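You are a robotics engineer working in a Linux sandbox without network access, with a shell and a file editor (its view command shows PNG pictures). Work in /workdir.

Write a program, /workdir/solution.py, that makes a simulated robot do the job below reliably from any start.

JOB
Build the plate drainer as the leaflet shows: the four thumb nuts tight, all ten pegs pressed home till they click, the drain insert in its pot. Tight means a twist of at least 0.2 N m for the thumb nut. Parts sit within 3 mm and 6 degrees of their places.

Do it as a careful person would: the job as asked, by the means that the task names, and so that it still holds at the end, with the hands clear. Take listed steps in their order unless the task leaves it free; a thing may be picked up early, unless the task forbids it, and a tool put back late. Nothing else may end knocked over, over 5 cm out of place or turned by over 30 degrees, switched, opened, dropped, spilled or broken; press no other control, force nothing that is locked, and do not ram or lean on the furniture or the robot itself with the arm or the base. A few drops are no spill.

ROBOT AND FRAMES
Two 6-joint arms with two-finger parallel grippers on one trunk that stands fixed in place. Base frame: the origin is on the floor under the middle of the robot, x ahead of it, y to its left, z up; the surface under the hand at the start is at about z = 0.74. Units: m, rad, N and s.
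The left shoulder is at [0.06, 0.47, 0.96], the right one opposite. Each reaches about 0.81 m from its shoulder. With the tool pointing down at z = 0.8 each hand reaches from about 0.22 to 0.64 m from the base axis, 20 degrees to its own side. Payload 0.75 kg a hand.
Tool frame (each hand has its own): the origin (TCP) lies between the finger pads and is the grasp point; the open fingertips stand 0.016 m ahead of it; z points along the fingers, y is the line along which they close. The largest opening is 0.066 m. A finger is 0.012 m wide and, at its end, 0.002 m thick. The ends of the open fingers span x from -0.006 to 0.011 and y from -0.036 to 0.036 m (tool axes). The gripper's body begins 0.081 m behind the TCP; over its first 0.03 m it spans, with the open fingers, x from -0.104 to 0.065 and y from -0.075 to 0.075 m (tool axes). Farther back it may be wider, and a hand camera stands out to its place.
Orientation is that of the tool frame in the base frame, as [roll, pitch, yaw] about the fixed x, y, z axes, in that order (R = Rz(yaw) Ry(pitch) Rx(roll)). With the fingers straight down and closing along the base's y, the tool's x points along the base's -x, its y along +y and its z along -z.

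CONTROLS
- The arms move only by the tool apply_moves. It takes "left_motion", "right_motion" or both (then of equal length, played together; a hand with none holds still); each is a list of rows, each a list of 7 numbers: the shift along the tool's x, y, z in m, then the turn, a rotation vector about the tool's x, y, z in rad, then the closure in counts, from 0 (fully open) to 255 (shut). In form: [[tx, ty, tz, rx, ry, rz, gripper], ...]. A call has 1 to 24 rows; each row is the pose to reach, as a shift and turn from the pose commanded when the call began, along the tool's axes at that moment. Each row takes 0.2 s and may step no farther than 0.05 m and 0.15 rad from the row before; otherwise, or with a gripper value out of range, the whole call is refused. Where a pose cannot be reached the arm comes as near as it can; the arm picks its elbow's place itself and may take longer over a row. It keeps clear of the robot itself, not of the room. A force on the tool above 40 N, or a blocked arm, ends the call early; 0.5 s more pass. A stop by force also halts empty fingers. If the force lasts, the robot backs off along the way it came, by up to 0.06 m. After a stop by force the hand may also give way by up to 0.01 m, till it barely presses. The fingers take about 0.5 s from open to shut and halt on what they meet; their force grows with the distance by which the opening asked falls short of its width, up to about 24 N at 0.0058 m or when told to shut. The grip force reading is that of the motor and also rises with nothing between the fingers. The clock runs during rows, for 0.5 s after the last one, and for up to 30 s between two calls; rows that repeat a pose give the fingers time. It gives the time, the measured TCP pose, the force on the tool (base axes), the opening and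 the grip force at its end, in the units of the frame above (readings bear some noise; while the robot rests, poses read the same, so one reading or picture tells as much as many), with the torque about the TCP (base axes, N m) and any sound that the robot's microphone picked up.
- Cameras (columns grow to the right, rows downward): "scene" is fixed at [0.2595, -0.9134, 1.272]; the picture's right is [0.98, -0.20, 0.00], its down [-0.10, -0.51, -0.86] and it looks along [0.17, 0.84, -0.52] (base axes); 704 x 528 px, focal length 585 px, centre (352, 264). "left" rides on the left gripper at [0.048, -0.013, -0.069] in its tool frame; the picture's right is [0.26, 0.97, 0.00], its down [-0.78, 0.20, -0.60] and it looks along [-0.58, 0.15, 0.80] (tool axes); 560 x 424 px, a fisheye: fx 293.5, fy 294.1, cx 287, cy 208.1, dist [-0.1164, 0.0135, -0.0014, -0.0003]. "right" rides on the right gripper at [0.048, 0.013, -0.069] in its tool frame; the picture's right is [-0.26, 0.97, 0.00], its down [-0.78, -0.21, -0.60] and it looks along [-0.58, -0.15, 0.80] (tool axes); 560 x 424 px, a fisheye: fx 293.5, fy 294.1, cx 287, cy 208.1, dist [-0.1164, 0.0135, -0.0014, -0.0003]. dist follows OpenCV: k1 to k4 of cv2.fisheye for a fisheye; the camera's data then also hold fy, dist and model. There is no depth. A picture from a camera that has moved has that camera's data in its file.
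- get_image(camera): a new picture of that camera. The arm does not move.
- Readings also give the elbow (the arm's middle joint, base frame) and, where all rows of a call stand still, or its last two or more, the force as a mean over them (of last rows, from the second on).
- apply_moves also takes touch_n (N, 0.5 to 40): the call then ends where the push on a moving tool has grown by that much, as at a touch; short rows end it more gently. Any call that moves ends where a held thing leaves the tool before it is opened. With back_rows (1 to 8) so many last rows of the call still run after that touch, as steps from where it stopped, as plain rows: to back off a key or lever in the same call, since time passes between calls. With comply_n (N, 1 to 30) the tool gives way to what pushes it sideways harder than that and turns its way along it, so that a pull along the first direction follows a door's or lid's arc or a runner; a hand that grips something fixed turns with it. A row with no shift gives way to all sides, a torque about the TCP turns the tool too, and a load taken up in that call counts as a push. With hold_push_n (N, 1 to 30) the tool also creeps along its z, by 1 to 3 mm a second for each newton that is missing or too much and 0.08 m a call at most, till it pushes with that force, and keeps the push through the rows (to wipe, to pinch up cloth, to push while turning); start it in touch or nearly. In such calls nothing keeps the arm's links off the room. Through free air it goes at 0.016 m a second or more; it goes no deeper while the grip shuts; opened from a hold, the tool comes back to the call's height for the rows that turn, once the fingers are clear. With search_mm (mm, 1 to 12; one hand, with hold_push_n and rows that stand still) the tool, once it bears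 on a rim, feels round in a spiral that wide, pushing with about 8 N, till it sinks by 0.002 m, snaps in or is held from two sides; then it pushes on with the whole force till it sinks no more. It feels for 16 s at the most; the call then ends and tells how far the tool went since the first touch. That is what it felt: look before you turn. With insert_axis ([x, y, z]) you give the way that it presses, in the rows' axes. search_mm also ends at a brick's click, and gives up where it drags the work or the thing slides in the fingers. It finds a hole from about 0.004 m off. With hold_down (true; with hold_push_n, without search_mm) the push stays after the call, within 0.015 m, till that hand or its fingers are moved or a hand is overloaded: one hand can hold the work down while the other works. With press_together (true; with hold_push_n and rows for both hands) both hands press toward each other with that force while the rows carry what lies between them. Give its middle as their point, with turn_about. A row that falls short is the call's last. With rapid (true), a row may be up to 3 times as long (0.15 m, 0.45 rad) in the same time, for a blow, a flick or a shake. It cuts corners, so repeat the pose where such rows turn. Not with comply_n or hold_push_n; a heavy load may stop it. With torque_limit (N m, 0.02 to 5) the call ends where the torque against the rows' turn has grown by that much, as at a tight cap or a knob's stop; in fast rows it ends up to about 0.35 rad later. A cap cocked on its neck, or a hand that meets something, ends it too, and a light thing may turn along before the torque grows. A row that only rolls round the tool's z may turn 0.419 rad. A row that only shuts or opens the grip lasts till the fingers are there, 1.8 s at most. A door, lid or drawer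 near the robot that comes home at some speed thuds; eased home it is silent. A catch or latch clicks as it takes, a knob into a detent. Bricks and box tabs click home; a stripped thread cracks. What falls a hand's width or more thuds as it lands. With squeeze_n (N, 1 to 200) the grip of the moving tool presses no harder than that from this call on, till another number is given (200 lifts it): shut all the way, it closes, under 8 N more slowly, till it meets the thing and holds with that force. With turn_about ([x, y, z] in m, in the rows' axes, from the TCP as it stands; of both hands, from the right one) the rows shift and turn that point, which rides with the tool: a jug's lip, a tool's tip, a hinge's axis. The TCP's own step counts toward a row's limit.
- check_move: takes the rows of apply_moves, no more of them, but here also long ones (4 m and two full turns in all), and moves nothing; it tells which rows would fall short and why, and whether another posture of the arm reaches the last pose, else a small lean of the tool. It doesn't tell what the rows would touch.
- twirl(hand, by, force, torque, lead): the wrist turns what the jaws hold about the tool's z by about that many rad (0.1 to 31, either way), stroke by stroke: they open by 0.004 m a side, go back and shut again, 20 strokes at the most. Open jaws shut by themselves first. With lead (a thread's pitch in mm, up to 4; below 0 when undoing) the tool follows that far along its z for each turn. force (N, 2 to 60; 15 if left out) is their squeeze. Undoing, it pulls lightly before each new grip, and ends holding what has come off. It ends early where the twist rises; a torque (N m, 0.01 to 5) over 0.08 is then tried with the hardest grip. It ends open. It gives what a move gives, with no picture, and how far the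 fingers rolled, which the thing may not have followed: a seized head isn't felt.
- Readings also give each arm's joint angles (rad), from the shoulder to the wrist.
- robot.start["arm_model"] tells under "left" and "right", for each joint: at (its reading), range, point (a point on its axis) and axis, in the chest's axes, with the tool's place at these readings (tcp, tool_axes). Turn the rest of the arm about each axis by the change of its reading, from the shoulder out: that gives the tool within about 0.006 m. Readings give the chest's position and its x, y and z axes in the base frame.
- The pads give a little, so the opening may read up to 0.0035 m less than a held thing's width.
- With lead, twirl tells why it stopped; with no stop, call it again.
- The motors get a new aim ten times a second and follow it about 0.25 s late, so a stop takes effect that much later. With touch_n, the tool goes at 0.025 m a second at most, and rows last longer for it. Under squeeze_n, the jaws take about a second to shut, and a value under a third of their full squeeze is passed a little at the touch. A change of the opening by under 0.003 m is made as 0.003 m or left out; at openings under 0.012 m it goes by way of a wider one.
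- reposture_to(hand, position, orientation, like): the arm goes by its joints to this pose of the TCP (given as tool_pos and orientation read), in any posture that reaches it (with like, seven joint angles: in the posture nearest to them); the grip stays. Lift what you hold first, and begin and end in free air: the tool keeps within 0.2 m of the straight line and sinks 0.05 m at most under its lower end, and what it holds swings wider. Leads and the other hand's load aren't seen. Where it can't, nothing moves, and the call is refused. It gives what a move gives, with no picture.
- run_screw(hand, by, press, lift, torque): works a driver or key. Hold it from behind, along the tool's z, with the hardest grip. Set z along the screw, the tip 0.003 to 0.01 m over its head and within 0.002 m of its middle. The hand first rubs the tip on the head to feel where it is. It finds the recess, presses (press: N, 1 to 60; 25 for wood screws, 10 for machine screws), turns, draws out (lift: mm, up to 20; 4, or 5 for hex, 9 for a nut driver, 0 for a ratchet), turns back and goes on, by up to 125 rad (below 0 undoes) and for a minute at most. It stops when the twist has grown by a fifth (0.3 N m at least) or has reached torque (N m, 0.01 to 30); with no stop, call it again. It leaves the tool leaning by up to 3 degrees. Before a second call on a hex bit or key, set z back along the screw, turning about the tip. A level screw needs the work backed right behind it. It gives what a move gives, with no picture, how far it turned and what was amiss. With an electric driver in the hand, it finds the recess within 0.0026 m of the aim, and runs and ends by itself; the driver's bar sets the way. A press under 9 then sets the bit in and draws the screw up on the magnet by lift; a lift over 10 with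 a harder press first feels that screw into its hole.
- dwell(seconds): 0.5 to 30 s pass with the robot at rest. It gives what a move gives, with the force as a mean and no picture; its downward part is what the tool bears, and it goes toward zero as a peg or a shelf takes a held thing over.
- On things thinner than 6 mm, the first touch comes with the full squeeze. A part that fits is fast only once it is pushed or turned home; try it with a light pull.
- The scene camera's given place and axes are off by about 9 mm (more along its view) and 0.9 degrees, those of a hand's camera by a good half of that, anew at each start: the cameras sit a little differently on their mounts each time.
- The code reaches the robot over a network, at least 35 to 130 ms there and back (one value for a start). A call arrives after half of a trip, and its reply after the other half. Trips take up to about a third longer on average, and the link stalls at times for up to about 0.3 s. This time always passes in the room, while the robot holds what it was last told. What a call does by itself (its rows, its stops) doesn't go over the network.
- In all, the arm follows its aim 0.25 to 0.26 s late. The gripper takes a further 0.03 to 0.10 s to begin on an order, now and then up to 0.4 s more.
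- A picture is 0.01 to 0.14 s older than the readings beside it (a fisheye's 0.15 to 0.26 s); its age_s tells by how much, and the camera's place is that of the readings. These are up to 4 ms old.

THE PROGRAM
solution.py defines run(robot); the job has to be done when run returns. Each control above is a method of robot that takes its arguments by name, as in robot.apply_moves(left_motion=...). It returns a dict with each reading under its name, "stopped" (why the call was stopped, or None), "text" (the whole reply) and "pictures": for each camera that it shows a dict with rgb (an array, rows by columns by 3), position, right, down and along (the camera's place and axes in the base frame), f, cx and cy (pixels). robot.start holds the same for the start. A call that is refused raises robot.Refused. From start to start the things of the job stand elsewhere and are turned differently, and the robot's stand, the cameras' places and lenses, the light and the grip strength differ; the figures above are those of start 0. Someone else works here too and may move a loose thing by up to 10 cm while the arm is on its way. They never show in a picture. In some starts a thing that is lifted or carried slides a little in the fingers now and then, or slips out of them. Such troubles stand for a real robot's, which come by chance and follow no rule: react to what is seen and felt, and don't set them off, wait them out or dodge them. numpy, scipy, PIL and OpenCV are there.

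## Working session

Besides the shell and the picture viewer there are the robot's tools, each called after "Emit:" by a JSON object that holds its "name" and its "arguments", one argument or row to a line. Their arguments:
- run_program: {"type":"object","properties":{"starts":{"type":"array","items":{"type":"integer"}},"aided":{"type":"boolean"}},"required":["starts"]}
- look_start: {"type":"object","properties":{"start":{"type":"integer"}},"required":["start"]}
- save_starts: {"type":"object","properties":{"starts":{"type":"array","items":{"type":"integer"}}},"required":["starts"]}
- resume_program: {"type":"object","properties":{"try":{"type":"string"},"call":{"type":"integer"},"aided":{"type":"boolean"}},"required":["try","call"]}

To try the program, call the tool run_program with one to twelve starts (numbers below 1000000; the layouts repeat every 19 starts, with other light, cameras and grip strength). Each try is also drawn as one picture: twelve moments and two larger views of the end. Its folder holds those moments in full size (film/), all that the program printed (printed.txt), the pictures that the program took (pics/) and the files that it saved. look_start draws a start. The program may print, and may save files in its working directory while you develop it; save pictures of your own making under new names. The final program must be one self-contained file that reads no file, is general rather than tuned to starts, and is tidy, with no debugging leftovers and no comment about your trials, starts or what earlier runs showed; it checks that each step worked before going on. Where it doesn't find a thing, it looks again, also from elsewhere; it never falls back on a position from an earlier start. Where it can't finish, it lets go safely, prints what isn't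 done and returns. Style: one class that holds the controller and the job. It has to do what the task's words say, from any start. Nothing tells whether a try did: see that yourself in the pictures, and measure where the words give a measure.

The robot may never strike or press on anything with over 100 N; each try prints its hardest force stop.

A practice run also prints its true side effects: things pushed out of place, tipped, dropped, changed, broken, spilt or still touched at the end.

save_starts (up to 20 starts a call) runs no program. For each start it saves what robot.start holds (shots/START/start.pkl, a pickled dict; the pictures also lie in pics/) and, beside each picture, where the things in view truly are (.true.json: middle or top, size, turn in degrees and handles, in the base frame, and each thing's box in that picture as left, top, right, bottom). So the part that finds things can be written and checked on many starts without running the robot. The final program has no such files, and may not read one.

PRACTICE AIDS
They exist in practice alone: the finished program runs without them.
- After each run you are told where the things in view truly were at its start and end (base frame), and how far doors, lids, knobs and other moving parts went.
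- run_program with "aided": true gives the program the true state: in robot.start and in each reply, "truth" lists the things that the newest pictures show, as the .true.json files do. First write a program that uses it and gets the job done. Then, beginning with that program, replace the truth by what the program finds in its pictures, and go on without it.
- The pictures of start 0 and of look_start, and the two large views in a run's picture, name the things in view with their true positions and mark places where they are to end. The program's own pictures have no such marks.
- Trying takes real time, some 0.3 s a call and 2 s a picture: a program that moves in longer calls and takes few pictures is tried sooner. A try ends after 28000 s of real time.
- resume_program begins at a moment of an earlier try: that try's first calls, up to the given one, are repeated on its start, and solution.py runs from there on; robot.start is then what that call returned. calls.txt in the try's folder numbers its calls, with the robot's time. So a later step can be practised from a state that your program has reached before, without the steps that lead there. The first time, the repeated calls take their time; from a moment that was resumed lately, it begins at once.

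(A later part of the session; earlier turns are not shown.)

```bash
cd /workdir && cat src/g_fit.py
```

```text
    # ------------------------------------------------------------ starting parts on their seats

    def aim(self, seat, view):
        """A seat's pose as a view has it, from the thing that receives the new part."""
        base = self.sight_base(view)
        goal = (self.base.pose if base is None else base) @ seat.pose
        hosts = self.of_kind({"nut": "rail", "peg": "rail", "insert": "pot"}.get(seat.kind))
        host = min((thing for thing in hosts if thing.seat), default=None,
                   key=lambda thing: size(thing.seat.pose[:3, 3] - seat.pose[:3, 3]))
        cover_up(view, [thing for thing in self.things if thing is not host and thing.kind in HOLDS])
        if host:
            guess = goal @ inverse(seat.pose) @ host.seat.pose
            best = max((fit(SHAPES[host.kind], raised(guess, height), [view], [0.002] * 3 + [0.008] * 3, (8, 4, 4),
                            carry(goal, [0, 0, -0.03])) for height in (0, 0.002, -0.002)), key=lambda some: some.score)
            if best.score > 0.45 and best.count > 40:
                base = best.pose @ inverse(host.seat.pose)
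                goal = base @ seat.pose
                if host.kind == "rail":
                    self.shift_base(base)
        if seat.kind == "nut":
            stud = fit(SHAPES["stud"], goal, [view], [0.0007, 0.0007, 0.0001, 0.001, 0.001, 0.001], (6, 4))
            goal = stud.pose if stud.score > 0.4 and stud.count > 4 else goal
        return None if base is None else goal

    def tool_for(self, arm, goal, near):
        """The tool pose, nearest to a given one, that puts the held part at a goal."""
        kind, part = arm.held.kind, near @ arm.in_hand
        if kind == "nut":
            axes = rot(np.cross(near[:3, 2], -UP)) @ near[:3, :3]
            return frame(goal[:3, 3] - axes @ arm.in_hand[:3, 3], axes)
        if kind in ROUND:
            axes = Rotation.align_vectors([goal[:3, 2]], [part[:3, 2]])[0].as_matrix() @ part[:3, :3]
            return frame(goal[:3, 3], axes) @ inverse(arm.in_hand)
        return goal @ spin(z=np.pi * (goal[:3, 0] @ part[:3, 0] < 0)) @ inverse(arm.in_hand)

    def aside(self, seat):
        """The shift toward the base's middle from which a bar does not hide its studs."""
        across = seat.pose[:3, 1] * np.sign(seat.pose[:3, 1] @ seat.pose[:3, 3])
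        return frame(-0.035 * (seat.kind not in ROUND) * self.base.pose[:3, :3] @ across)

    @staticmethod
    def approach(arm, tool, height):
        """A way to a height over a tool pose that always ends with the joints turning the same way."""
        beside = frame(0.002 * unit(np.cross(UP, tool[:3, 3] - arm.root[:3, 3])))
        over = raised(tool, height + 0.005)
        return [raised(arm.pose, max(over[2, 3] - arm.pose[2, 3], 0)), beside @ over, raised(tool, height)]

    def line_up(self, arm, seat, tool):
        """Brings the held part over its seat. Gives the tool pose that would seat it, as seen from there."""
        height = seat.depth + (0.006 if seat.kind == "peg" else 0.011)
        for _ in range(4):
            self.move(arm, self.approach(arm, self.aside(seat) @ tool, height), step=0.006, learn=0.6)
            view = self.look(arm)
            goal = self.aim(seat, view) if self.sight_held(arm, view, seat.kind == "peg") else None
            if goal is None:
                continue
            tool, earlier = self.tool_for(arm, goal, tool), tool
            miss = gap(earlier, tool)
            if strain(arm, tool[None])[0] == np.inf:
                break
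            if size(miss[:2]) < 0.005 and size(miss[3:]) < 0.07:
                if seat.kind not in ROUND:
                    self.move(arm, self.approach(arm, tool, height), learn=0.4)
                return tool
        return None

    def enter(self, arm, seat, tool, out, across):
        """Tries the held part on its seat, a little off its aim. Tells whether it found its way in."""
        outward = unit((tool[:3, 3] - arm.root[:3, 3]) * [1, 1, 0])
        mouth = frame(out * outward + across * np.cross(UP, outward)) @ raised(tool, seat.depth)
        self.move(arm, self.approach(arm, mouth, 0.004) + [raised(mouth, -0.004)], step=0.0045)
        return arm.pose[2, 3] < mouth[2, 3] - (0.001 if seat.kind == "nut" else 0.002)

    def wiggle(self, arm):
        """Circles the held part in a small spiral, by the wrist alone."""
        angles = np.arange(1, 13) * 2 * np.pi / 5.6
        radii = np.linspace(0.001, 0.003, 12) / size(arm.in_hand[:3, 3] + UP * HAND)
        centre = arm.command
        self.send([(arm, [centre @ shift(z=-HAND) @ spin(r * np.cos(a), r * np.sin(a)) @ shift(z=HAND)
                          for r, a in zip(radii, angles)] + [centre])])

    def sink(self, arm, tool):
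        """Slides a part that has found its way in down to a tool pose. Tells whether it got there."""
        for _ in range(3 + int((arm.pose[2, 3] - tool[2, 3]) / 0.012)):
            height = max(tool[2, 3] - 0.002, arm.pose[2, 3] - 0.014)
            self.move(arm, [frame((*arm.pose[:2, 3], height), tool[:3, :3])], step=0.005)
            if arm.pose[2, 3] > height + 0.0045:
                self.wiggle(arm)
            if arm.pose[2, 3] < tool[2, 3] + 0.0025:
                return True
        return False

    def lodge(self, arm, seat, tool):
        """Gets a part that has found its way in so far that it can be let go. Tells whether it was."""
        thing, goal = arm.held, self.base.pose @ seat.pose
        if seat.kind == "nut":
            arm.held, thing.pose = None, raised(goal, 0.005)
            self.stroke(arm, 0.41)
            return True
        sunk = self.sink(arm, raised(tool, 0.005 * (seat.kind == "peg")))
        if seat.kind == "peg":
            sunk = self.sight_held(arm, self.look(arm)) and thing.pose[2, 3] < goal[2, 3] + seat.depth - 0.004
        if sunk:
            thing.pose = raised(goal, thing.pose[2, 3] - goal[2, 3])
            self.let_go(arm, arm.hold.width + 0.012)
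        return sunk

    def fit_in(self, arm, seat, ends):
        """Brings the held part to its seat and starts it there, or else puts it down."""
        goal = self.base.pose @ seat.pose
        tools = goal @ TURNINGS[seat.kind] @ inverse(arm.in_hand)
        cost, index = cheapest(arm, tools, arm.hold.width + 0.002, self.land(arm.held))
        tool = self.tool_for(arm, goal, tools[index])
        if cost < np.inf:
            self.travel(arm, self.aside(seat) @ raised(tool, seat.depth + 0.024))
            for offset in PECKS:
                tool = self.line_up(arm, seat, tool)
                if tool is None:
                    break
                self.heard = ""
                if self.enter(arm, seat, tool, *offset) and self.lodge(arm, seat, tool):
                    return
                if arm.pose[2, 3] < tool[2, 3] + seat.depth - 0.003:
                    self.move(arm, [raised(arm.pose, tool[2, 3] + seat.depth + 0.008 - arm.pose[2, 3])], step=0.006)
        self.set_aside(arm, ends)

    def fetch(self, seat, stuck):
        """Takes the handiest loose part of its kind to a seat, or else to a place where it is handier."""
        kind, land = seat.kind, self.land()
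        loose = sorted(stuck or [thing for thing in self.of_kind(kind) if not thing.seat],
                       key=lambda thing: size(thing.pose[:2, 3] - self.base.pose[:2, 3]))
        if not loose:
            return self.search(kind, self.base.pose[:3, 3])
        ends = endings(self.arms, kind, self.base.pose @ seat.pose, land)
        options = [(way, thing) for thing in loose[:4]
                   for way in ways(self.arms, kind, thing.pose, land, lambda arm: ends[arm.name], True)[:1]]
        if not options:
            return self.restage(min(loose, key=lambda thing: lean(thing.pose)), ends)
        way, thing = min(options, key=lambda option: option[0].cost)
        self.pick(thing, way)
        return self.fit_in(way.arm, seat, ends)

    # ------------------------------------------------------------ making parts fast

    def standing(self, arm, thing, seat):
        """Looks how high over its seat a part stands."""
        view = self.look(arm)
        goal = self.aim(seat, view)
        if goal is not None:
            cover_up(view, [other for other in self.things if other is not thing and other.kind in HOLDS])
            tilt = 0.005 if seat.kind == "nut" else 0.02
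            best = max((fit(SHAPES[seat.kind], raised(goal, height), [view], [0.001, 0.001, 0.002, tilt, tilt, 0.01])
                        for height in np.arange(0, seat.depth, 0.004)), key=lambda result: result.score)
            if best.score > 0.38 and size(best.pose[:2, 3] - goal[:2, 3]) < 0.004:
                thing.pose = best.pose
                return best.pose[2, 3] - goal[2, 3]
        self.move(arm, [raised(arm.pose, 0.03)])
        raise InterruptedError(thing)

    def hand_over(self, thing, opening):
        """The arm that is over a part, or is brought there."""
        place = thing.pose[:3, 3]
        arm = min(self.arms, key=lambda arm: size(arm.pose[:2, 3] - place[:2]))
        if size(arm.pose[:2, 3] - place[:2]) > 0.04:
            arm = min(self.arms, key=lambda arm: size(arm.root[:2, 3] - place[:2]))
            arm.opening = opening
            top = carry(thing.pose, SKINS[thing.kind])[:, 2].max()
            self.travel(arm, frame((*place[:2], top + 0.04), pointing(heading(place - arm.root[:3, 3]))))
        return arm

    def roll(self, arm, angle, step=0.41, lead=0.0, **options):
        count = int(abs(angle) / step) + 1
        return self.play([(arm, np.outer(np.arange(1, count + 1) / count, [0, 0, lead * angle, 0, 0, angle]))],
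                         **options)

    def stroke(self, arm, step):
        """Turns the nut in the fingers as far as the wrist goes. Tells whether it became tight."""
        for _ in range(10):
            room = ROLL_LIMIT - arm.joints[5]
            if room < 0.1 or arm.width < 0.021:
                break
            free = self.roll(arm, min(room, 20 * step), step, THREAD / (2 * np.pi), torque_limit=0.14)
            if (not free or arm.twist > 0.16) and self.tighten(arm):
                return True
        if arm.width < 0.021:
            self.move(arm, [raised(arm.pose, 0.025)])
        return False

    def tighten(self, arm):
        """Turns on in small steps while the nut resists, bearing down so that the base stays put."""
        twists = []
        while len(twists) < 14 and arm.joints[5] < ROLL_LIMIT + 0.05 and arm.width > 0.021:
            self.move(arm, [arm.pose @ spin(z=0.085)], push=5)
            twists.append(arm.twist)
            if len(twists) > 1 and max(twists[-2:]) < 0.12:
                break
            if sum(twist > 0.3 for twist in twists) > 1 or sum(twist > 0.26 for twist in twists) > 5:
                return True
        return False

    def screw(self, nut, seat):
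        """Runs a nut down its stud, with a fresh look and grip for each stroke, till it is tight."""
        arm = self.hand_over(nut, 0.046)
        for _ in range(16):
            self.grip(arm, 0.046)
            self.roll(arm, -ROLL_LIMIT - arm.joints[5])
            left = self.standing(arm, nut, seat)
            axes = rot(np.cross(arm.pose[:3, 2], -UP)) @ arm.pose[:3, :3]
            tool = frame(nut.pose[:3, 3] + UP * max(0.007, 0.0105 - left), axes) @ shift(-0.002, -0.0012)
            self.settle(arm, tool, 0.0015)
            self.grip(arm, 0)
            if self.stroke(arm, 0.41 if left > 0.002 else 0.15):
                self.let_go(arm, 0.04)
                return self.standing(arm, nut, seat) < 0.0025
        self.let_go(arm, 0.04)
        return False

    def pressing(self, peg):
        """The arm and the tool pose with which shut fingertips touch the top of a peg's cap."""
        dome, land, options = carry(peg.pose, [0, 0, 0.0365]), self.land(peg), []
        for arm in self.arms:
            outward = heading(dome - arm.root[:3, 3])
            turns_and_tilts = np.array(list(product((0, 0.5, -0.5, 1.5, -1.5), (0, 0.1, 0.2, 0.3))))
            tools = np.array([frame(dome, pointing(outward + turn, tilt, outward)) @ shift(-0.004, 0, -0.0218)
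                              for turn, tilt in turns_and_tilts])
            cost, index = cheapest(arm, tools, 0.004, land, np.abs(turns_and_tilts) @ (0.2, 4))
            options.append((cost + 2 * (size(arm.pose[:2, 3] - dome[:2]) > 0.06), arm, tools[index]))
        return min(options, key=lambda option: option[0])[1:]

    def press(self, peg, seat):
        """Pushes a peg down by its cap, ever harder, till it clicks."""
        for attempt in range(3):
            arm, tool = self.pressing(peg)
            arm.opening = 0.036
            self.travel(arm, raised(tool, 0.022))
            left = self.standing(arm, peg, seat)
            if left < (0.007 if self.clicked() else 0.002 if attempt else -1):
                return True
            tool = frame(carry(peg.pose, [0, 0, 0.0365]), tool[:3, :3]) @ shift(-0.004, 0, -0.0218)
            self.grip(arm, 0)
            self.move(arm, self.approach(arm, tool, 0.005), learn=0.6)
            for push in (3, 9, 14, 19, 24, 29):
                height = min(arm.pose[2, 3] - 0.002, tool[2, 3] - left + 0.003)
                self.move(arm, [frame((*tool[:2, 3], height), tool[:3, :3])], step=0.004, push=push, wait=2)
                if self.clicked() or arm.pose[2, 3] < tool[2, 3] - left - 0.006:
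                    break
            self.move(arm, [raised(arm.pose, 0.02)])
            peg.pose = self.base.pose @ seat.pose
        return False

    def clicked(self):
        return "snap" in self.heard or "click" in self.heard

    def check(self, thing, seat):
        """Sees that a part which only has to lie in its place does so."""
        return self.standing(self.hand_over(thing, 0.05), thing, seat) < 0.003

    def install(self, seat):
        """Fills one seat."""
        make_fast = {"nut": self.screw, "peg": self.press}.get(seat.kind, self.check)
        failures = 0
        for _ in range(14):
            goal = self.base.pose @ seat.pose
            started = [thing for thing in self.of_kind(seat.kind)
                       if size(thing.pose[:2, 3] - goal[:2, 3]) < 0.005 and lean(thing.pose) < 0.1]
            if not started or failures == 2:
                self.persist(self.fetch, seat, started)
                failures = 0
            elif self.persist(make_fast, started[0], seat):
                started[0].pose, started[0].seat = self.base.pose @ seat.pose, seat
                return
            else:
                failures += 1
        raise LookupError(f"the {seat.name} could not be fitted")

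    def prepare(self):
        views = self.survey()
        self.calibrate(views)
        self.read(self.robot.dwell(seconds=0.5))
        self.take_stock(views)

    def run(self):
        try:
            self.prepare()
            self.bring_base()
            while self.open_seats:
                self.install(self.open_seats[0])
                self.open_seats.pop(0)
        except (LookupError, self.robot.Refused) as trouble:
            print(f"Stopped: {trouble}. Not done:", ", ".join(seat.name for seat in self.open_seats))
        for arm in self.arms:
            self.park(arm)


def run(robot):
    DrainerJob(robot).run()
```

```bash
cd /workdir && cat src/e_plan.py; sed -n 290,312p src/f_job.py
```

```text
# ---------------------------------------------------------------- planning

GRID = 0.002
GRID_X, GRID_Y = np.meshgrid(np.arange(0, 1, GRID), np.arange(-0.8, 0.8, GRID), indexing="ij")
FINGERS = np.vstack([skin([part], 0.003 if part.look else 0.009) for part in finger_shape(1e-6)])
BODY = skin([piece(block(0.169, 0.15, 0.03, (-0.0195, 0, -0.096))),
             piece(block(0.14, 0.09, 0.06, (0.03, 0, -0.135))),
             piece(block(0.09, 0.09, 0.12, (0, 0, -0.18)))], 0.015)

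# Per kind: width between the pads, height of the grip on the part, how far out on the
# fingers it may lie, tilts of the hand (below zero the camera is low), shifts along a bar.
HOLDS = {
    "bearer": (0.026, 0.002, (0.010, 0.013), (0, 0.26, -0.26, 0.52, -0.52, -0.75), (0, 0.02, -0.02)),
    "rail": (0.028, 0.002, (0.009, 0.013), (0, 0.26, -0.26, 0.52, -0.52, -0.75), (0, 0.025, -0.025)),
    "nut": (0.0256, 0.002, (0.0105, 0.013), (0, 0.26, -0.26, 0.52, -0.52, 0.8, -0.8, 1.1, -1.1), (0,)),
    "peg": (0.0116, 0.031, (0.003, 0.013), (0, 0.26, -0.26, -0.52, -0.7, -0.87), (0,)),
    "pot": (0.056, 0.028, (0.0,), (0, 0.26, -0.26, 0.52, -0.52, -0.75), (0,)),
    "insert": (0.015, 0.042, (0.008, 0.013), (0, 0.26, -0.26, 0.52, -0.52, -0.75, -0.95), (0,)),
}

# Per kind: the lean from which it falls back upright, and the level patch that it needs.
FOOTING = {"bearer": (0.87, 0.14, 0.038), "rail": (0.87, 0.25, 0.04), "nut": (0.8, 0.022, 0.022),
           "peg": (0.0, 0.11, 0.025), "pot": (0.3, 0.07, 0.07), "insert": (0.3, 0.062, 0.062)}


def cells(points):
    return (np.clip((points[..., 0] / GRID + 0.5).astype(int), 0, GRID_X.shape[0] - 1),
            np.clip(((points[..., 1] + 0.8) / GRID + 0.5).astype(int), 0, GRID_X.shape[1] - 1))


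def disc(radius):
    return cv2.getStructuringElement(cv2.MORPH_ELLIPSE, (2 * round(radius / GRID) + 1,) * 2)


def relief(ground, things):
    """The height of everything on the table, as it is and with margins round it."""
    heights = ground.copy()
    for thing in things:
        points = carry(thing.pose, SKINS[thing.kind])
        np.maximum.at(heights, cells(points), points[:, 2])
    heights = cv2.morphologyEx(heights, cv2.MORPH_CLOSE, np.ones((3, 3)))
    return Record(heights=heights, tight=cv2.dilate(heights, disc(0.002)),
                  easy=cv2.dilate(heights, disc(0.006)), wide=cv2.dilate(heights, disc(0.016)))


def clearance(heights, poses, points):
    """For each pose, how high its lowest point stays over the relief."""
    world = points @ poses[:, :3, :3].transpose(0, 2, 1) + poses[:, None, :3, 3]
    return (world[..., 2] - heights[cells(world)]).min(1)


def fingers(opening):
    return FINGERS + np.outer(np.sign(FINGERS[:, 1]), (0, opening / 2, 0))


def wrist_strain(stretch, uprightness):
    """The cost of a long reach and of a leaning hand."""
    cost = (np.maximum(stretch - 0.53, 0) / 0.035) ** 2 + 3 * (1 - uprightness)
    return np.where((stretch < 0.586) & (stretch > 0.15) & (uprightness > 0.55), cost, np.inf)


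def strain(arm, poses):
    """The cost of holding each tool pose; infinite where it is out of reach."""
    joints, stretch = backward(inverse(arm.root) @ poses)
    _, shoulder, elbow, forearm, wrist, roll = (joints - arm.offsets).T
    cost = (wrist_strain(stretch, -poses[:, 2, 2]) + (np.maximum(0.6 - wrist, 0) / 0.25) ** 2
            + 0.5 * forearm ** 2 + 0.03 * roll ** 2)
    return np.where((shoulder < 1.15) & (elbow < 2.9) & (np.abs(forearm) < 2) & (wrist > 0.25)
                    & (wrist < 2.05) & (np.abs(roll) < 2.8), cost, np.inf)


def cheapest(arm, poses, opening, land, extra=0.0):
    """The cost and the index of the best tool pose that is in reach and touches nothing."""
    cost = strain(arm, poses) + extra
    points = fingers(opening)
    best = (np.inf, 0)
    for index in np.argsort(cost):
        if not cost[index] < best[0]:
            break
        pose = poses[index:index + 1]
        if clearance(land.wide, pose, BODY)[0] > 0.008 and clearance(land.tight, pose, points)[0] > 0.0015:
            best = min(best, (cost[index] + 1.5 * (clearance(land.easy, pose, points)[0] < 0.001), index))
    return best


def grips(kind):
    """The tool poses, in a part's frame, in which the hand may hold it."""
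    width, height, depths, tilts, shifts = HOLDS[kind]
    sides = [(0, width, height)] + [(roll, 0.017, 0.006) for roll in (np.pi / 2, -np.pi / 2) if kind not in ROUND]
    for (roll, width, height), tilt, depth, along, spare in product(sides, tilts, depths, shifts, (0.018, 0.01)):
        twirls = kind == "nut" and tilt == 0
        tool = (spin(x=roll) @ shift(along, 0, height) @ spin(y=tilt) @ frame(axes=DOWN)
                @ shift(0 if twirls else -0.004, 0, -depth))
        yield Record(tool=tool, width=width, opening=min(width + spare, 0.066), family=(roll, tilt),
                     seats=twirls or (kind != "nut" and roll == 0),
                     cost=(depth > depths[0]) * 0.7 + (spare < 0.018) * 0.7 + abs(along) * 25 + (tilt > 0) * 0.3
                     + (kind == "peg" and tilt < -0.6) * 3)


def turnings(kind):
    """The turns about a part's own axis that leave it the same."""
    return np.array([spin(z=yaw) for yaw in np.arange(0, 6.28, np.pi / 12 if kind in ROUND else np.pi)])


GRIPS = {kind: list(grips(kind)) for kind in HOLDS}
TURNINGS = {kind: turnings(kind) for kind in HOLDS}


def ways(arms, kind, pose, land, choice, askew=False):
    """For each arm and each family of the chosen grips, the cheapest way to hold a part at a pose.

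    Askew, the hand may also come at it leaning sideways: the pads turn the part as they shut.
    """
    slack = np.array([0, 0.14, -0.14, 0.28, -0.28] if askew and kind in ("bearer", "rail", "nut") else [0])
    leans = np.array([shift(z=0.01) @ spin(x=angle) @ shift(z=-0.01) for angle in slack])
    turned = TURNINGS[kind]
    best = {}
    for arm in arms:
        for grip in choice(arm):
            key = (arm.name, grip.family)
            if key in best and best[key].cost <= grip.cost + best[key].strain:
                continue
            tools = ((turned @ grip.tool)[:, None] @ leans).reshape(-1, 4, 4)
            cost, index = cheapest(arm, pose @ tools, grip.opening, land, np.tile(8 * np.abs(slack), len(turned)))
            if cost + grip.cost < (best[key].cost if key in best else np.inf):
                best[key] = Record(arm=arm, grip=grip, tool=tools[index], cost=cost + grip.cost,
                                   strain=strain(arm, pose @ tools[index:index + 1])[0],
                                   held=inverse(turned[index // len(slack)] @ grip.tool))
    return sorted(best.values(), key=lambda way: way.cost)


def endings(arms, kind, goal, land):
    """Per arm, the grips with which a part can be seated at a goal, each with the cost of that added."""
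    found = {arm.name: [] for arm in arms}
    for arm, grip in product(arms, GRIPS[kind]):
        if grip.seats:
            tools = goal @ TURNINGS[kind] @ grip.tool
            cost = cheapest(arm, tools, grip.width + 0.008, land)[0]
            if cost < np.inf:
                found[arm.name].append(Record(**{**vars(grip), "cost": grip.cost + 1.5 * cost}))
    return {name: sorted(some, key=lambda grip: grip.cost) for name, some in found.items()}


def route(arm, goal, land, points):
    """A way to a tool pose, straight in the joints and lifted as far as the relief asks."""
    start, end = backward(inverse(arm.root) @ np.array([arm.pose, goal]))[0]
    trial = forward(np.linspace(start, end, 12))
    rows = sum(max(size(step[:3]) / 0.04, size(step[3:]) / 0.13) for step in map(gap, trial, trial[1:]))
    count = int(rows) + 1
    poses = arm.root @ forward(np.linspace(start, end, 3 * count + 1))
    need = poses[:, 2, 3] + np.maximum(0.018 - clearance(land.wide, poses, points), 0)
    need = maximum_filter1d(need, 5)
    poses[:, 2, 3] = np.minimum(np.maximum.accumulate(need), np.maximum.accumulate(need[::-1])[::-1])
    for pose in poses:
        wrist = pose[:3, 3] - HAND * pose[:3, 2] - arm.root[:3, 3]
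        room = np.sqrt(max(0.597 ** 2 - wrist[2] ** 2, 0.01))
        pose[:2, 3] -= wrist[:2] * max(1 - room / size(wrist[:2]), 0)
    return [*poses[::3], goal]


def level_spots(land, allowed, length, width, yaw):
    """Well spread places where a patch of this size lies level: x, y, height, and how cramped each is."""
    heights = np.where(allowed, land.heights, 9.0).astype(np.float32)[::2, ::2]
    span = int(np.hypot(length, width) / (4 * GRID)) + 1
    patch = disc(length / 4) if length == width else (box_kernel(length, width, yaw, 2 * GRID, span) > 0.5)
    top, bottom = (extreme(heights, patch.astype(np.uint8)) for extreme in (cv2.dilate, cv2.erode))
    level = (top - bottom < 0.0025) & (top < TABLE + 0.045)
    margin = np.minimum(cv2.distanceTransform(level.astype(np.uint8), cv2.DIST_L2, 3) * 2 * GRID, 0.05)
    blocks = margin[:245, :399].reshape(35, 7, 57, 7).transpose(0, 2, 1, 3).reshape(35, 57, 49)
    rows, columns = np.nonzero(blocks.max(-1) > 0)
    inner = blocks.argmax(-1)[rows, columns]
    i, j = 7 * rows + inner // 7, 7 * columns + inner % 7
    return np.c_[GRID_X[2 * i, 2 * j], GRID_Y[2 * i, 2 * j], top[i, j], 3 * (1 - margin[i, j] / 0.05) ** 2]


def rough_strain(arm, spots, tools):
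    """For each spot and each tool pose relative to it, the part of the strain that needs no joints."""
    wrists = tools[:, :3, 3] - HAND * tools[:, :3, 2] - arm.root[:3, 3]
    return wrist_strain(size(spots[:, None, :3] + wrists), -tools[:, 2, 2])


def attitudes(thing):
    """How a part may be put down: its axes when let go and once it has settled, and a cost."""
    axes, axis = thing.pose[:3, :3], thing.pose[:3, 2]
    tilt = np.arccos(np.clip(axis[2], -1, 1))
    righting = unit(np.cross(axis, UP))
    upright = rot(righting * tilt) @ axes
    limit = FOOTING[thing.kind][0]
    found = [(rot(righting * (tilt - left)) @ axes, upright, 5 * left)
             for left in (0, limit / 2, limit) if limit > 0 and left < tilt + 0.01]
    return found + [(axes, axes, 0.0)] * bool(tilt > limit)


def staging(arms, thing, takes, ends, land, allowed):
    """Ways to put a part down elsewhere, the most promising first.

    They are ranked by how well the grips that are to follow could then take it.
    """
    kind, plans = thing.kind, []
    for axes, settled, handicap in attitudes(thing):
        lying = lean(settled) > 0.1
        length, width = FOOTING[kind][1:] if not (lying and kind == "insert") else (0.13, 0.06)
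        axis = settled[:, 2] if lying and kind in ROUND else settled[:, 0]
        follow = {arm.name: [grip for grip in ends[arm.name] if grip.opening > grip.width + 0.012 or kind == "pot"]
                  for arm in arms}
        if lying and kind in ("nut", "bearer", "rail"):
            follow = {arm.name: [grip for grip in GRIPS[kind] if grip.cost < 0.5 and not grip.seats
                                 and abs(grip.family[1]) < 0.9] for arm in arms}
            handicap += 12
        spots = None
        for yaw in np.arange(0, 6.28, np.pi / 8):
            if spots is None or length > width:
                spots = level_spots(land, allowed, length, width, heading(axis) + yaw)
            released, rested = (resting(kind, (0, 0), rot(UP * yaw) @ some, 0) for some in (axes, settled))
            put = np.array([rough_strain(take.arm, spots, (released @ inverse(take.held))[None])[:, 0] + take.cost
                            for take in takes])
            then = np.full(len(spots), 30.0)
            for arm in arms:
                families = {grip.family: grip for grip in follow[arm.name][::-1]}
                for grip in families.values():
                    tools = rested @ TURNINGS[kind][::2 if kind in ROUND else 1] @ grip.tool
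                    tools = tools[np.abs(tools[:, 2, 1]) < 0.3]
                    if len(tools):
                        then = np.minimum(then, rough_strain(arm, spots, tools).min(1) + grip.cost)
            total = put + then + handicap + spots[:, 3] + 3 * size(spots[:, :2] - thing.pose[:2, 3])
            for index in np.argsort(total, None)[:150]:
                take, spot = np.unravel_index(index, total.shape)
                if total[take, spot] < np.inf:
                    there = shift(*spots[spot, :3])
                    plans.append(Record(rank=total[take, spot], take=takes[take], released=there @ released,
                                        rested=there @ rested, direct=handicap < 12,
                                        cost=total[take, spot] - put[take, spot] - then[spot] + takes[take].cost))
    return sorted(plans, key=lambda plan: plan.rank)
            base, misses = nudged(start, np.r_[values[36:38], 0, 0, 0, values[38]]), []
            for arm, own in zip(self.arms, values[:36].reshape(2, 18)):
                arm.offsets, arm.root = own[:6], arm.shoulder @ twist(own[12:])
                arm.mount = inverse(twist(own[6:12])) @ arm.given_mount
                misses += [own / doubt, gap(twist(own[6:12]), arm.fingers) / [7e-4, 7e-4, 1e-3, 3e-3, 4e-3, 3e-3]]
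            tools = forward([view.joints + view.arm.offsets for view, _ in sightings])
            for (view, result), tool, weight in zip(sightings, tools, weights):
                camera = view.arm.root @ tool @ view.arm.mount
                misses.append(weight @ gap(result.pose, view.camera @ inverse(camera) @ base))
            return np.concatenate(misses)

        values = np.concatenate([np.r_[arm.offsets, gap(np.eye(4), arm.fingers), np.zeros(6)]
                                 for arm in self.arms] + [np.zeros(3)])
        for loss in ("soft_l1", "cauchy"):
            values = least_squares(misfit, values, x_scale=0.01, loss=loss, f_scale=1.5, ftol=1e-4).x
        misfit(values)
        return nudged(start, np.r_[values[36:38], 0, 0, 0, values[38]])

    def take_stock(self, views):
        """Finds the parts, and maps the table with what stands fixed on and about it."""
        self.things = [self.base]
        for kind, count in COUNTS.items():
            self.things += discover(kind, count, views, self.things, 0.4)
```

```bash
cd /workdir && cat dev/harness.py build.py dev/ed.py dev/lg; cat ex/peck.py; ls ex dev runs
```

```text
# ======== development harness (not part of the final file)
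import os, pickle, zlib, time, traceback
LOG = []
np.set_printoptions(precision=4, suppress=True, linewidth=220)
OUT = open("log.txt", "w", buffering=1)
S = Record(n=0, t=0.0, depth=0, looks=[], truth=None, job=None, calls=[], moves=[], t0=time.time())
def say(*a): OUT.write("  " * S.depth + " ".join(map(str, a)) + "\n")
def mm(v): return "(" + ",".join("%.1f" % (1000 * x) for x in v) + ")"
def brief(a):
    if isinstance(a, Record):
        if hasattr(a, "side"): return a.name
        if hasattr(a, "depth"): return a.name
        if hasattr(a, "kind"): return "%s@%s l%d" % (a.kind, mm(a.pose[:3, 3]), np.degrees(lean(a.pose)))
        if hasattr(a, "grip"): return "%s a%.2f r%.1f o%.0f c%.1f" % (a.arm.name, a.grip.family[1], a.grip.family[0], a.grip.opening * 1000, a.cost)
        return "."
    if isinstance(a, np.ndarray): return mm(a[:3, 3]) + "l%d" % np.degrees(lean(a)) if a.shape == (4, 4) else str(a) if a.size < 7 else "."
    if isinstance(a, (list, dict, tuple)): return "."
    if isinstance(a, float): return "%.4g" % a
    return str(a)
class Proxy:
    def __init__(s, robot): s._r = robot; s.start = robot.start; s.Refused = robot.Refused
    def __getattr__(s, name):
        def call(**kw):
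            try: r = getattr(s._r, name)(**kw)
            except s.Refused as e:
                say("REFUSED", name, e); raise
            S.n += 1
            if "truth" in r: S.truth = r["truth"]
            if "time_s" in r and name != "get_image":
                S.t = r["time_s"]; hs = [h for h in ("left", "right") if h + "_motion" in kw or kw.get("hand") == h]
                o = "#%d %.1f %s" % (S.n, S.t, name[:3])
                for h in hs:
                    arm = S.job.arms[h == "right"]; P = frame(r[h + "_tool_pos"], Rotation.from_euler("xyz", r[h + "_orientation"]).as_matrix())
                    q, st = backward(inverse(arm.shoulder) @ P); T = arm.root @ forward(q[0] + arm.offsets)[0]
                    o += " %s%s %s s%.3f q5=%.2f F%s Tz%.2f w%.1f" % (h[0].upper(), len(kw.get(h + "_motion", [])), mm(T[:3, 3]), st[0], q[0][5], np.round(r[h + "_wrist_force"]).astype(int).tolist(), np.dot(r[h + "_ft_torque"], P[:3, 2]), 1000 * r[h + "_grip_width"])
                if r.get("stopped"): o += " STOP " + str(r["stopped"])[:150]
                if "short by" in r["text"]: o += " SHORT " + r["text"][max(r["text"].find("short by") - 40, 0):][:160].replace("\n", " ")
                if r.get("heard"): o += " HEARD " + str(r["heard"])
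                say(o); S.calls.append((S.n, name, kw, {k: v for k, v in r.items() if k not in ("pictures", "truth")}))
            return r
        return call
_fit = fit
def fit(parts, pose, views, *a, **k):
    r = _fit(parts, pose, views, *a, **k)
    if S.looks and len(views) == 1 and views[0].rgb is S.rgb:
        kind = next((k for k, v in SHAPES.items() if v is parts), None)
        S.looks[-1]["fits"].append(dict(kind=kind, guess=pose, pose=r.pose, score=r.score, count=r.count, camera=views[0].camera, scores=r.scores))
    return r
S.rgb = None
def dump():
    pickle.dump(dict(looks=S.looks, calls=S.calls, moves=S.moves), open("looks.pkl", "wb"))
class Dev(DrainerJob):
    def picture(s, arm):
        v = DrainerJob.picture(s, arm); S.rgb = v.rgb
        S.looks.append(dict(n=S.n, arm=arm.name, lens=v.lens, given=v.given, reading=v.reading, width=v.width, truth=S.truth, fits=[]))
        return v
    def look(s, arm):
        v = DrainerJob.look(s, arm)
        S.looks[-1].update(camera=v.camera, mount=arm.mount, pose=arm.pose, held=arm.held and (arm.held.kind, arm.in_hand), things=[(t.kind, t.pose, t.seat and t.seat.name, t is arm.held) for t in s.things])
        say("look #%d" % S.n); return v
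    def move(s, arm, goals, **k):
        q0 = arm.joints; r = DrainerJob.move(s, arm, goals, **k); e = gap(goals[-1], arm.pose)
        S.moves.append(dict(n=S.n, arm=arm.name, q0=q0, q=arm.joints, aim=backward(inverse(arm.shoulder) @ arm.command)[0][0], want=backward(inverse(arm.root) @ goals[-1])[0][0] - arm.offsets, way=arm.way, k=k, e=e, done=r, held=arm.held and arm.held.kind))
        say("   e" + mm(e[:3]), "".join(map(str, arm.way))); return r
    def checkpoint(s):
        os.makedirs("ck", exist_ok=True)
        open("ck/%d.pkl" % S.n, "wb").write(zlib.compress(pickle.dumps({k: v for k, v in vars(s).items() if k != "robot" and not callable(v)}), 1)); dump()
        say("CHECKPOINT", S.n, "t %.0f wall %.0f" % (S.t, time.time() - S.t0))
def traced(name, short):
    inner = getattr(Dev, name)
    def outer(s, *a, **k):
        head = name + " " + " ".join(x for x in map(brief, a) if x != ".")
        if name in ("install", "bring_base") or (name in CFG.get("ck", ())): s.checkpoint()
        if name == "install" and (CFG.get("stop") and CFG["stop"] in a[0].name): raise LookupError("dev stop")
        if name == "install" and any(x in a[0].name for x in CFG.get("skip", ())): return
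        if not short: say(">", head)
        f0 = len(S.looks[-1]["fits"]) if S.looks else 0; l0 = len(S.looks)
        S.depth += 1
        err = None
        try: r = inner(s, *a, **k)
        except InterruptedError as e: err = e; r = "ASTRAY"
        finally: S.depth -= 1
        if short:
            fits = S.looks[-1]["fits"][f0:] if len(S.looks) == l0 and l0 else []
            best = max(fits, key=lambda f: f["score"], default=None)
            say("-", head, "=", brief(r), "" if not best else "[%d fits s%.2f n%d d%s r%s]" % (len(fits), best["score"], best["count"], mm(gap(fits[0]["guess"], best["pose"])[:3]), mm(gap(fits[0]["guess"], best["pose"])[3:])))
        else: say("<", name, brief(r))
        if err: raise err
        return r
    setattr(Dev, name, outer)
for n in "bring_base install pick put_down restage set_aside drag find_base fit_in enter lodge sink screw tighten press check line_up find_again search let_go prepare wiggle travel".split():
    if hasattr(Dev, n): traced(n, False)
for n in "sight_base sight_loose sight_held aim standing".split():
    if hasattr(Dev, n): traced(n, True)
def run(robot):
    p = Proxy(robot)
    if CFG.get("resume"):
        job = Dev.__new__(Dev); vars(job).update(pickle.loads(zlib.decompress(open(CFG["resume"], "rb").read()))); job.robot = p
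        S.n = int(os.path.basename(CFG["resume"])[:-4]); job.prepare = lambda: None
        if len(job.open_seats) < len(seats()) or CFG.get("nodrag"): job.bring_base = lambda: None
    else: job = Dev(p)
    S.job = job
    try:
        if CFG.get("script"): exec(open(CFG["script"]).read(), {**globals(), "job": job})
        else: job.run()
    except Exception:
        say(traceback.format_exc()); print(traceback.format_exc()[-700:])
    dump(); print("calls %d sim %.0f wall %.0f" % (S.n, S.t, time.time() - S.t0))
import sys,glob
src=''.join(open(f).read() for f in sorted(glob.glob('/workdir/src/*.py')))
if sys.argv[1:]!=['final']:
    cfg=eval('dict(%s)'%','.join(sys.argv[1:]))
    src+='\n\nCFG = %r\n'%cfg+open('/workdir/dev/harness.py').read()
compile(src,'solution.py','exec'); open('/workdir/solution.py','w').write(src); print(len(src.splitlines()),'lines')
import glob
def rep(old,new,count=1):
    fs=[f for f in glob.glob('/workdir/src/*.py') if old in open(f).read()]
    assert len(fs)==1,('files',fs,old[:80]); s=open(fs[0]).read(); assert s.count(old)==count,(s.count(old),old[:80]); open(fs[0],'w').write(s.replace(old,new))
def between(start,end,new):
    """replace from `start` up to (not including) `end`"""
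    fs=[f for f in glob.glob('/workdir/src/*.py') if start in open(f).read()]
    assert len(fs)==1,('files',fs,start[:80]); s=open(fs[0]).read(); assert s.count(start)==1,start; i=s.index(start); j=s.index(end,i+len(start)) if end else len(s); open(fs[0],'w').write(s[:i]+new+s[j:])
#!/bin/bash
# lg RUN FROMPATTERN [lines] : compact log
awk -v p="$2" '$0~p{f=1} f' /workdir/runs/$1/log.txt | grep -v -e '^ *<' -e '> travel' -e '> let_go' -e '> wiggle' -e '^ *look #' | sed 's/^ *//; s/ app / /; s/ q5=/ q/; s/, /,/g' | sed -e ':a' -e 'N;$!ba' -e 's/\ne(/ e(/g' | cut -c1-${4:-150} | head -${3:-60}
# pecks with looks: acceptance of the peg hole
rng=np.random.default_rng(1)
def offs(arm,seat,tag):
    v=job.look(arm); ok=job.sight_held(arm,v,True); g=job.aim(seat,v)
    foot=carry(arm.held.pose,[0,0,-.0425]); d=foot-carry(g,[0,0,-.0425+seat.depth])
    ray=unit(foot-v.camera[:3,3]); dp=d-ray*d[2]/ray[2]
    say('X',tag,ok,'d',mm(d),'plane',mm(dp[:2]),'axis',mm(arm.held.pose[:2,2]),'inhand',mm(carry(arm.in_hand,[0,0,.031])),'%.3f'%np.arctan2(-arm.in_hand[0,2],-arm.in_hand[2,2]))
    return g
seat=job.open_seats[0]; land=job.land()
ends=endings(job.arms,'peg',job.base.pose@seat.pose,land)
loose=sorted([t for t in job.of_kind('peg') if not t.seat],key=lambda t:size(t.pose[:2,3]-job.base.pose[:2,3]))
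way,thing=min([(w,t) for t in loose[:4] for w in ways(job.arms,'peg',t.pose,land,lambda a:ends[a.name],True)[:1]],key=lambda o:o[0].cost)
job.pick(thing,way); arm=way.arm
goal=job.base.pose@seat.pose; tools=goal@TURNINGS['peg']@inverse(arm.in_hand); c,i=cheapest(arm,tools,.013,job.land(thing)); tool=job.tool_for(arm,goal,tools[i])
job.travel(arm,raised(tool,seat.depth+.024))
for k in range(22):
    tool=job.line_up(arm,seat,tool)
    if tool is None: break
    o=np.r_[rng.uniform(-1,1,2)*(0 if k<12 else .0015),0]
    mouth=frame(o)@raised(tool,seat.depth)
    job.move(arm,job.approach(arm,mouth,.004)+[raised(mouth,-.004)],step=.0045)
    say('X',k,'aim',mm(o[:2]),'down',mm(arm.pose[:3,3]-mouth[:3,3]))
    keep=arm.in_hand; offs(arm,seat,'  touch')
    if arm.pose[2,3]<mouth[2,3]-.002:
        arm.in_hand=keep; r=job.sink(arm,raised(tool,.005)); say('X','  sunk',r,mm(arm.pose[:3,3]-mouth[:3,3]))
        job.move(arm,[raised(arm.pose,tool[2,3]+seat.depth+.008-arm.pose[2,3])],step=.006)
dev:
__pycache__
all.py
ba0.pkl
ba0.py
cache
cal.py
ctl.py
data.py
det.py
dims.py
e1.py
ed.py
ex1.py
fit0.pkl
fit0.py
fr.pkl
harness.py
jl.py
kin.py
lagfit.py
lg
lib0.py
lm.py
load.py
mark_a.pkl
mark_b.pkl
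mkcache.py
off.py
old_geo.py
ov.py
plot.py
rl.py
sheet.py
survey_script.py
t1.py
t2.py
t3.py
t4.py
t5.py
t6.py
t7.py
t8.py
top.py
truth.py
vt.py

ex:
land.py
nut.py
peck.py
x.py

runs:
002_start0
003_start0
003_start1
003_start2
003_start3
003_start4
003_start5
004_start0
004_start1
004_start13
004_start16
005_start15
005_start6
005_start9
006_start13
007_start13
007_start32
008_start13
009_start13
010_start13
011_start13
012_start13
013_start13
014_start13
015_start13
016_start13
017_start13
018_start19
018_start20
018_start21
018_start22
018_start23
018_start24
018_start25
018_start26
018_start27
018_start28
019_start29
019_start30
019_start31
019_start33
019_start34
019_start35
019_start36
019_start37
020_start19
020_start21
020_start22
020_start23
021_start19
021_start21
021_start23
021_start26
022_start26
023_start19
024_start19
025_start19
026_start19
027_start19
028_start19
029_start19
030_start19
031_start19
032_start19
033_start19
```

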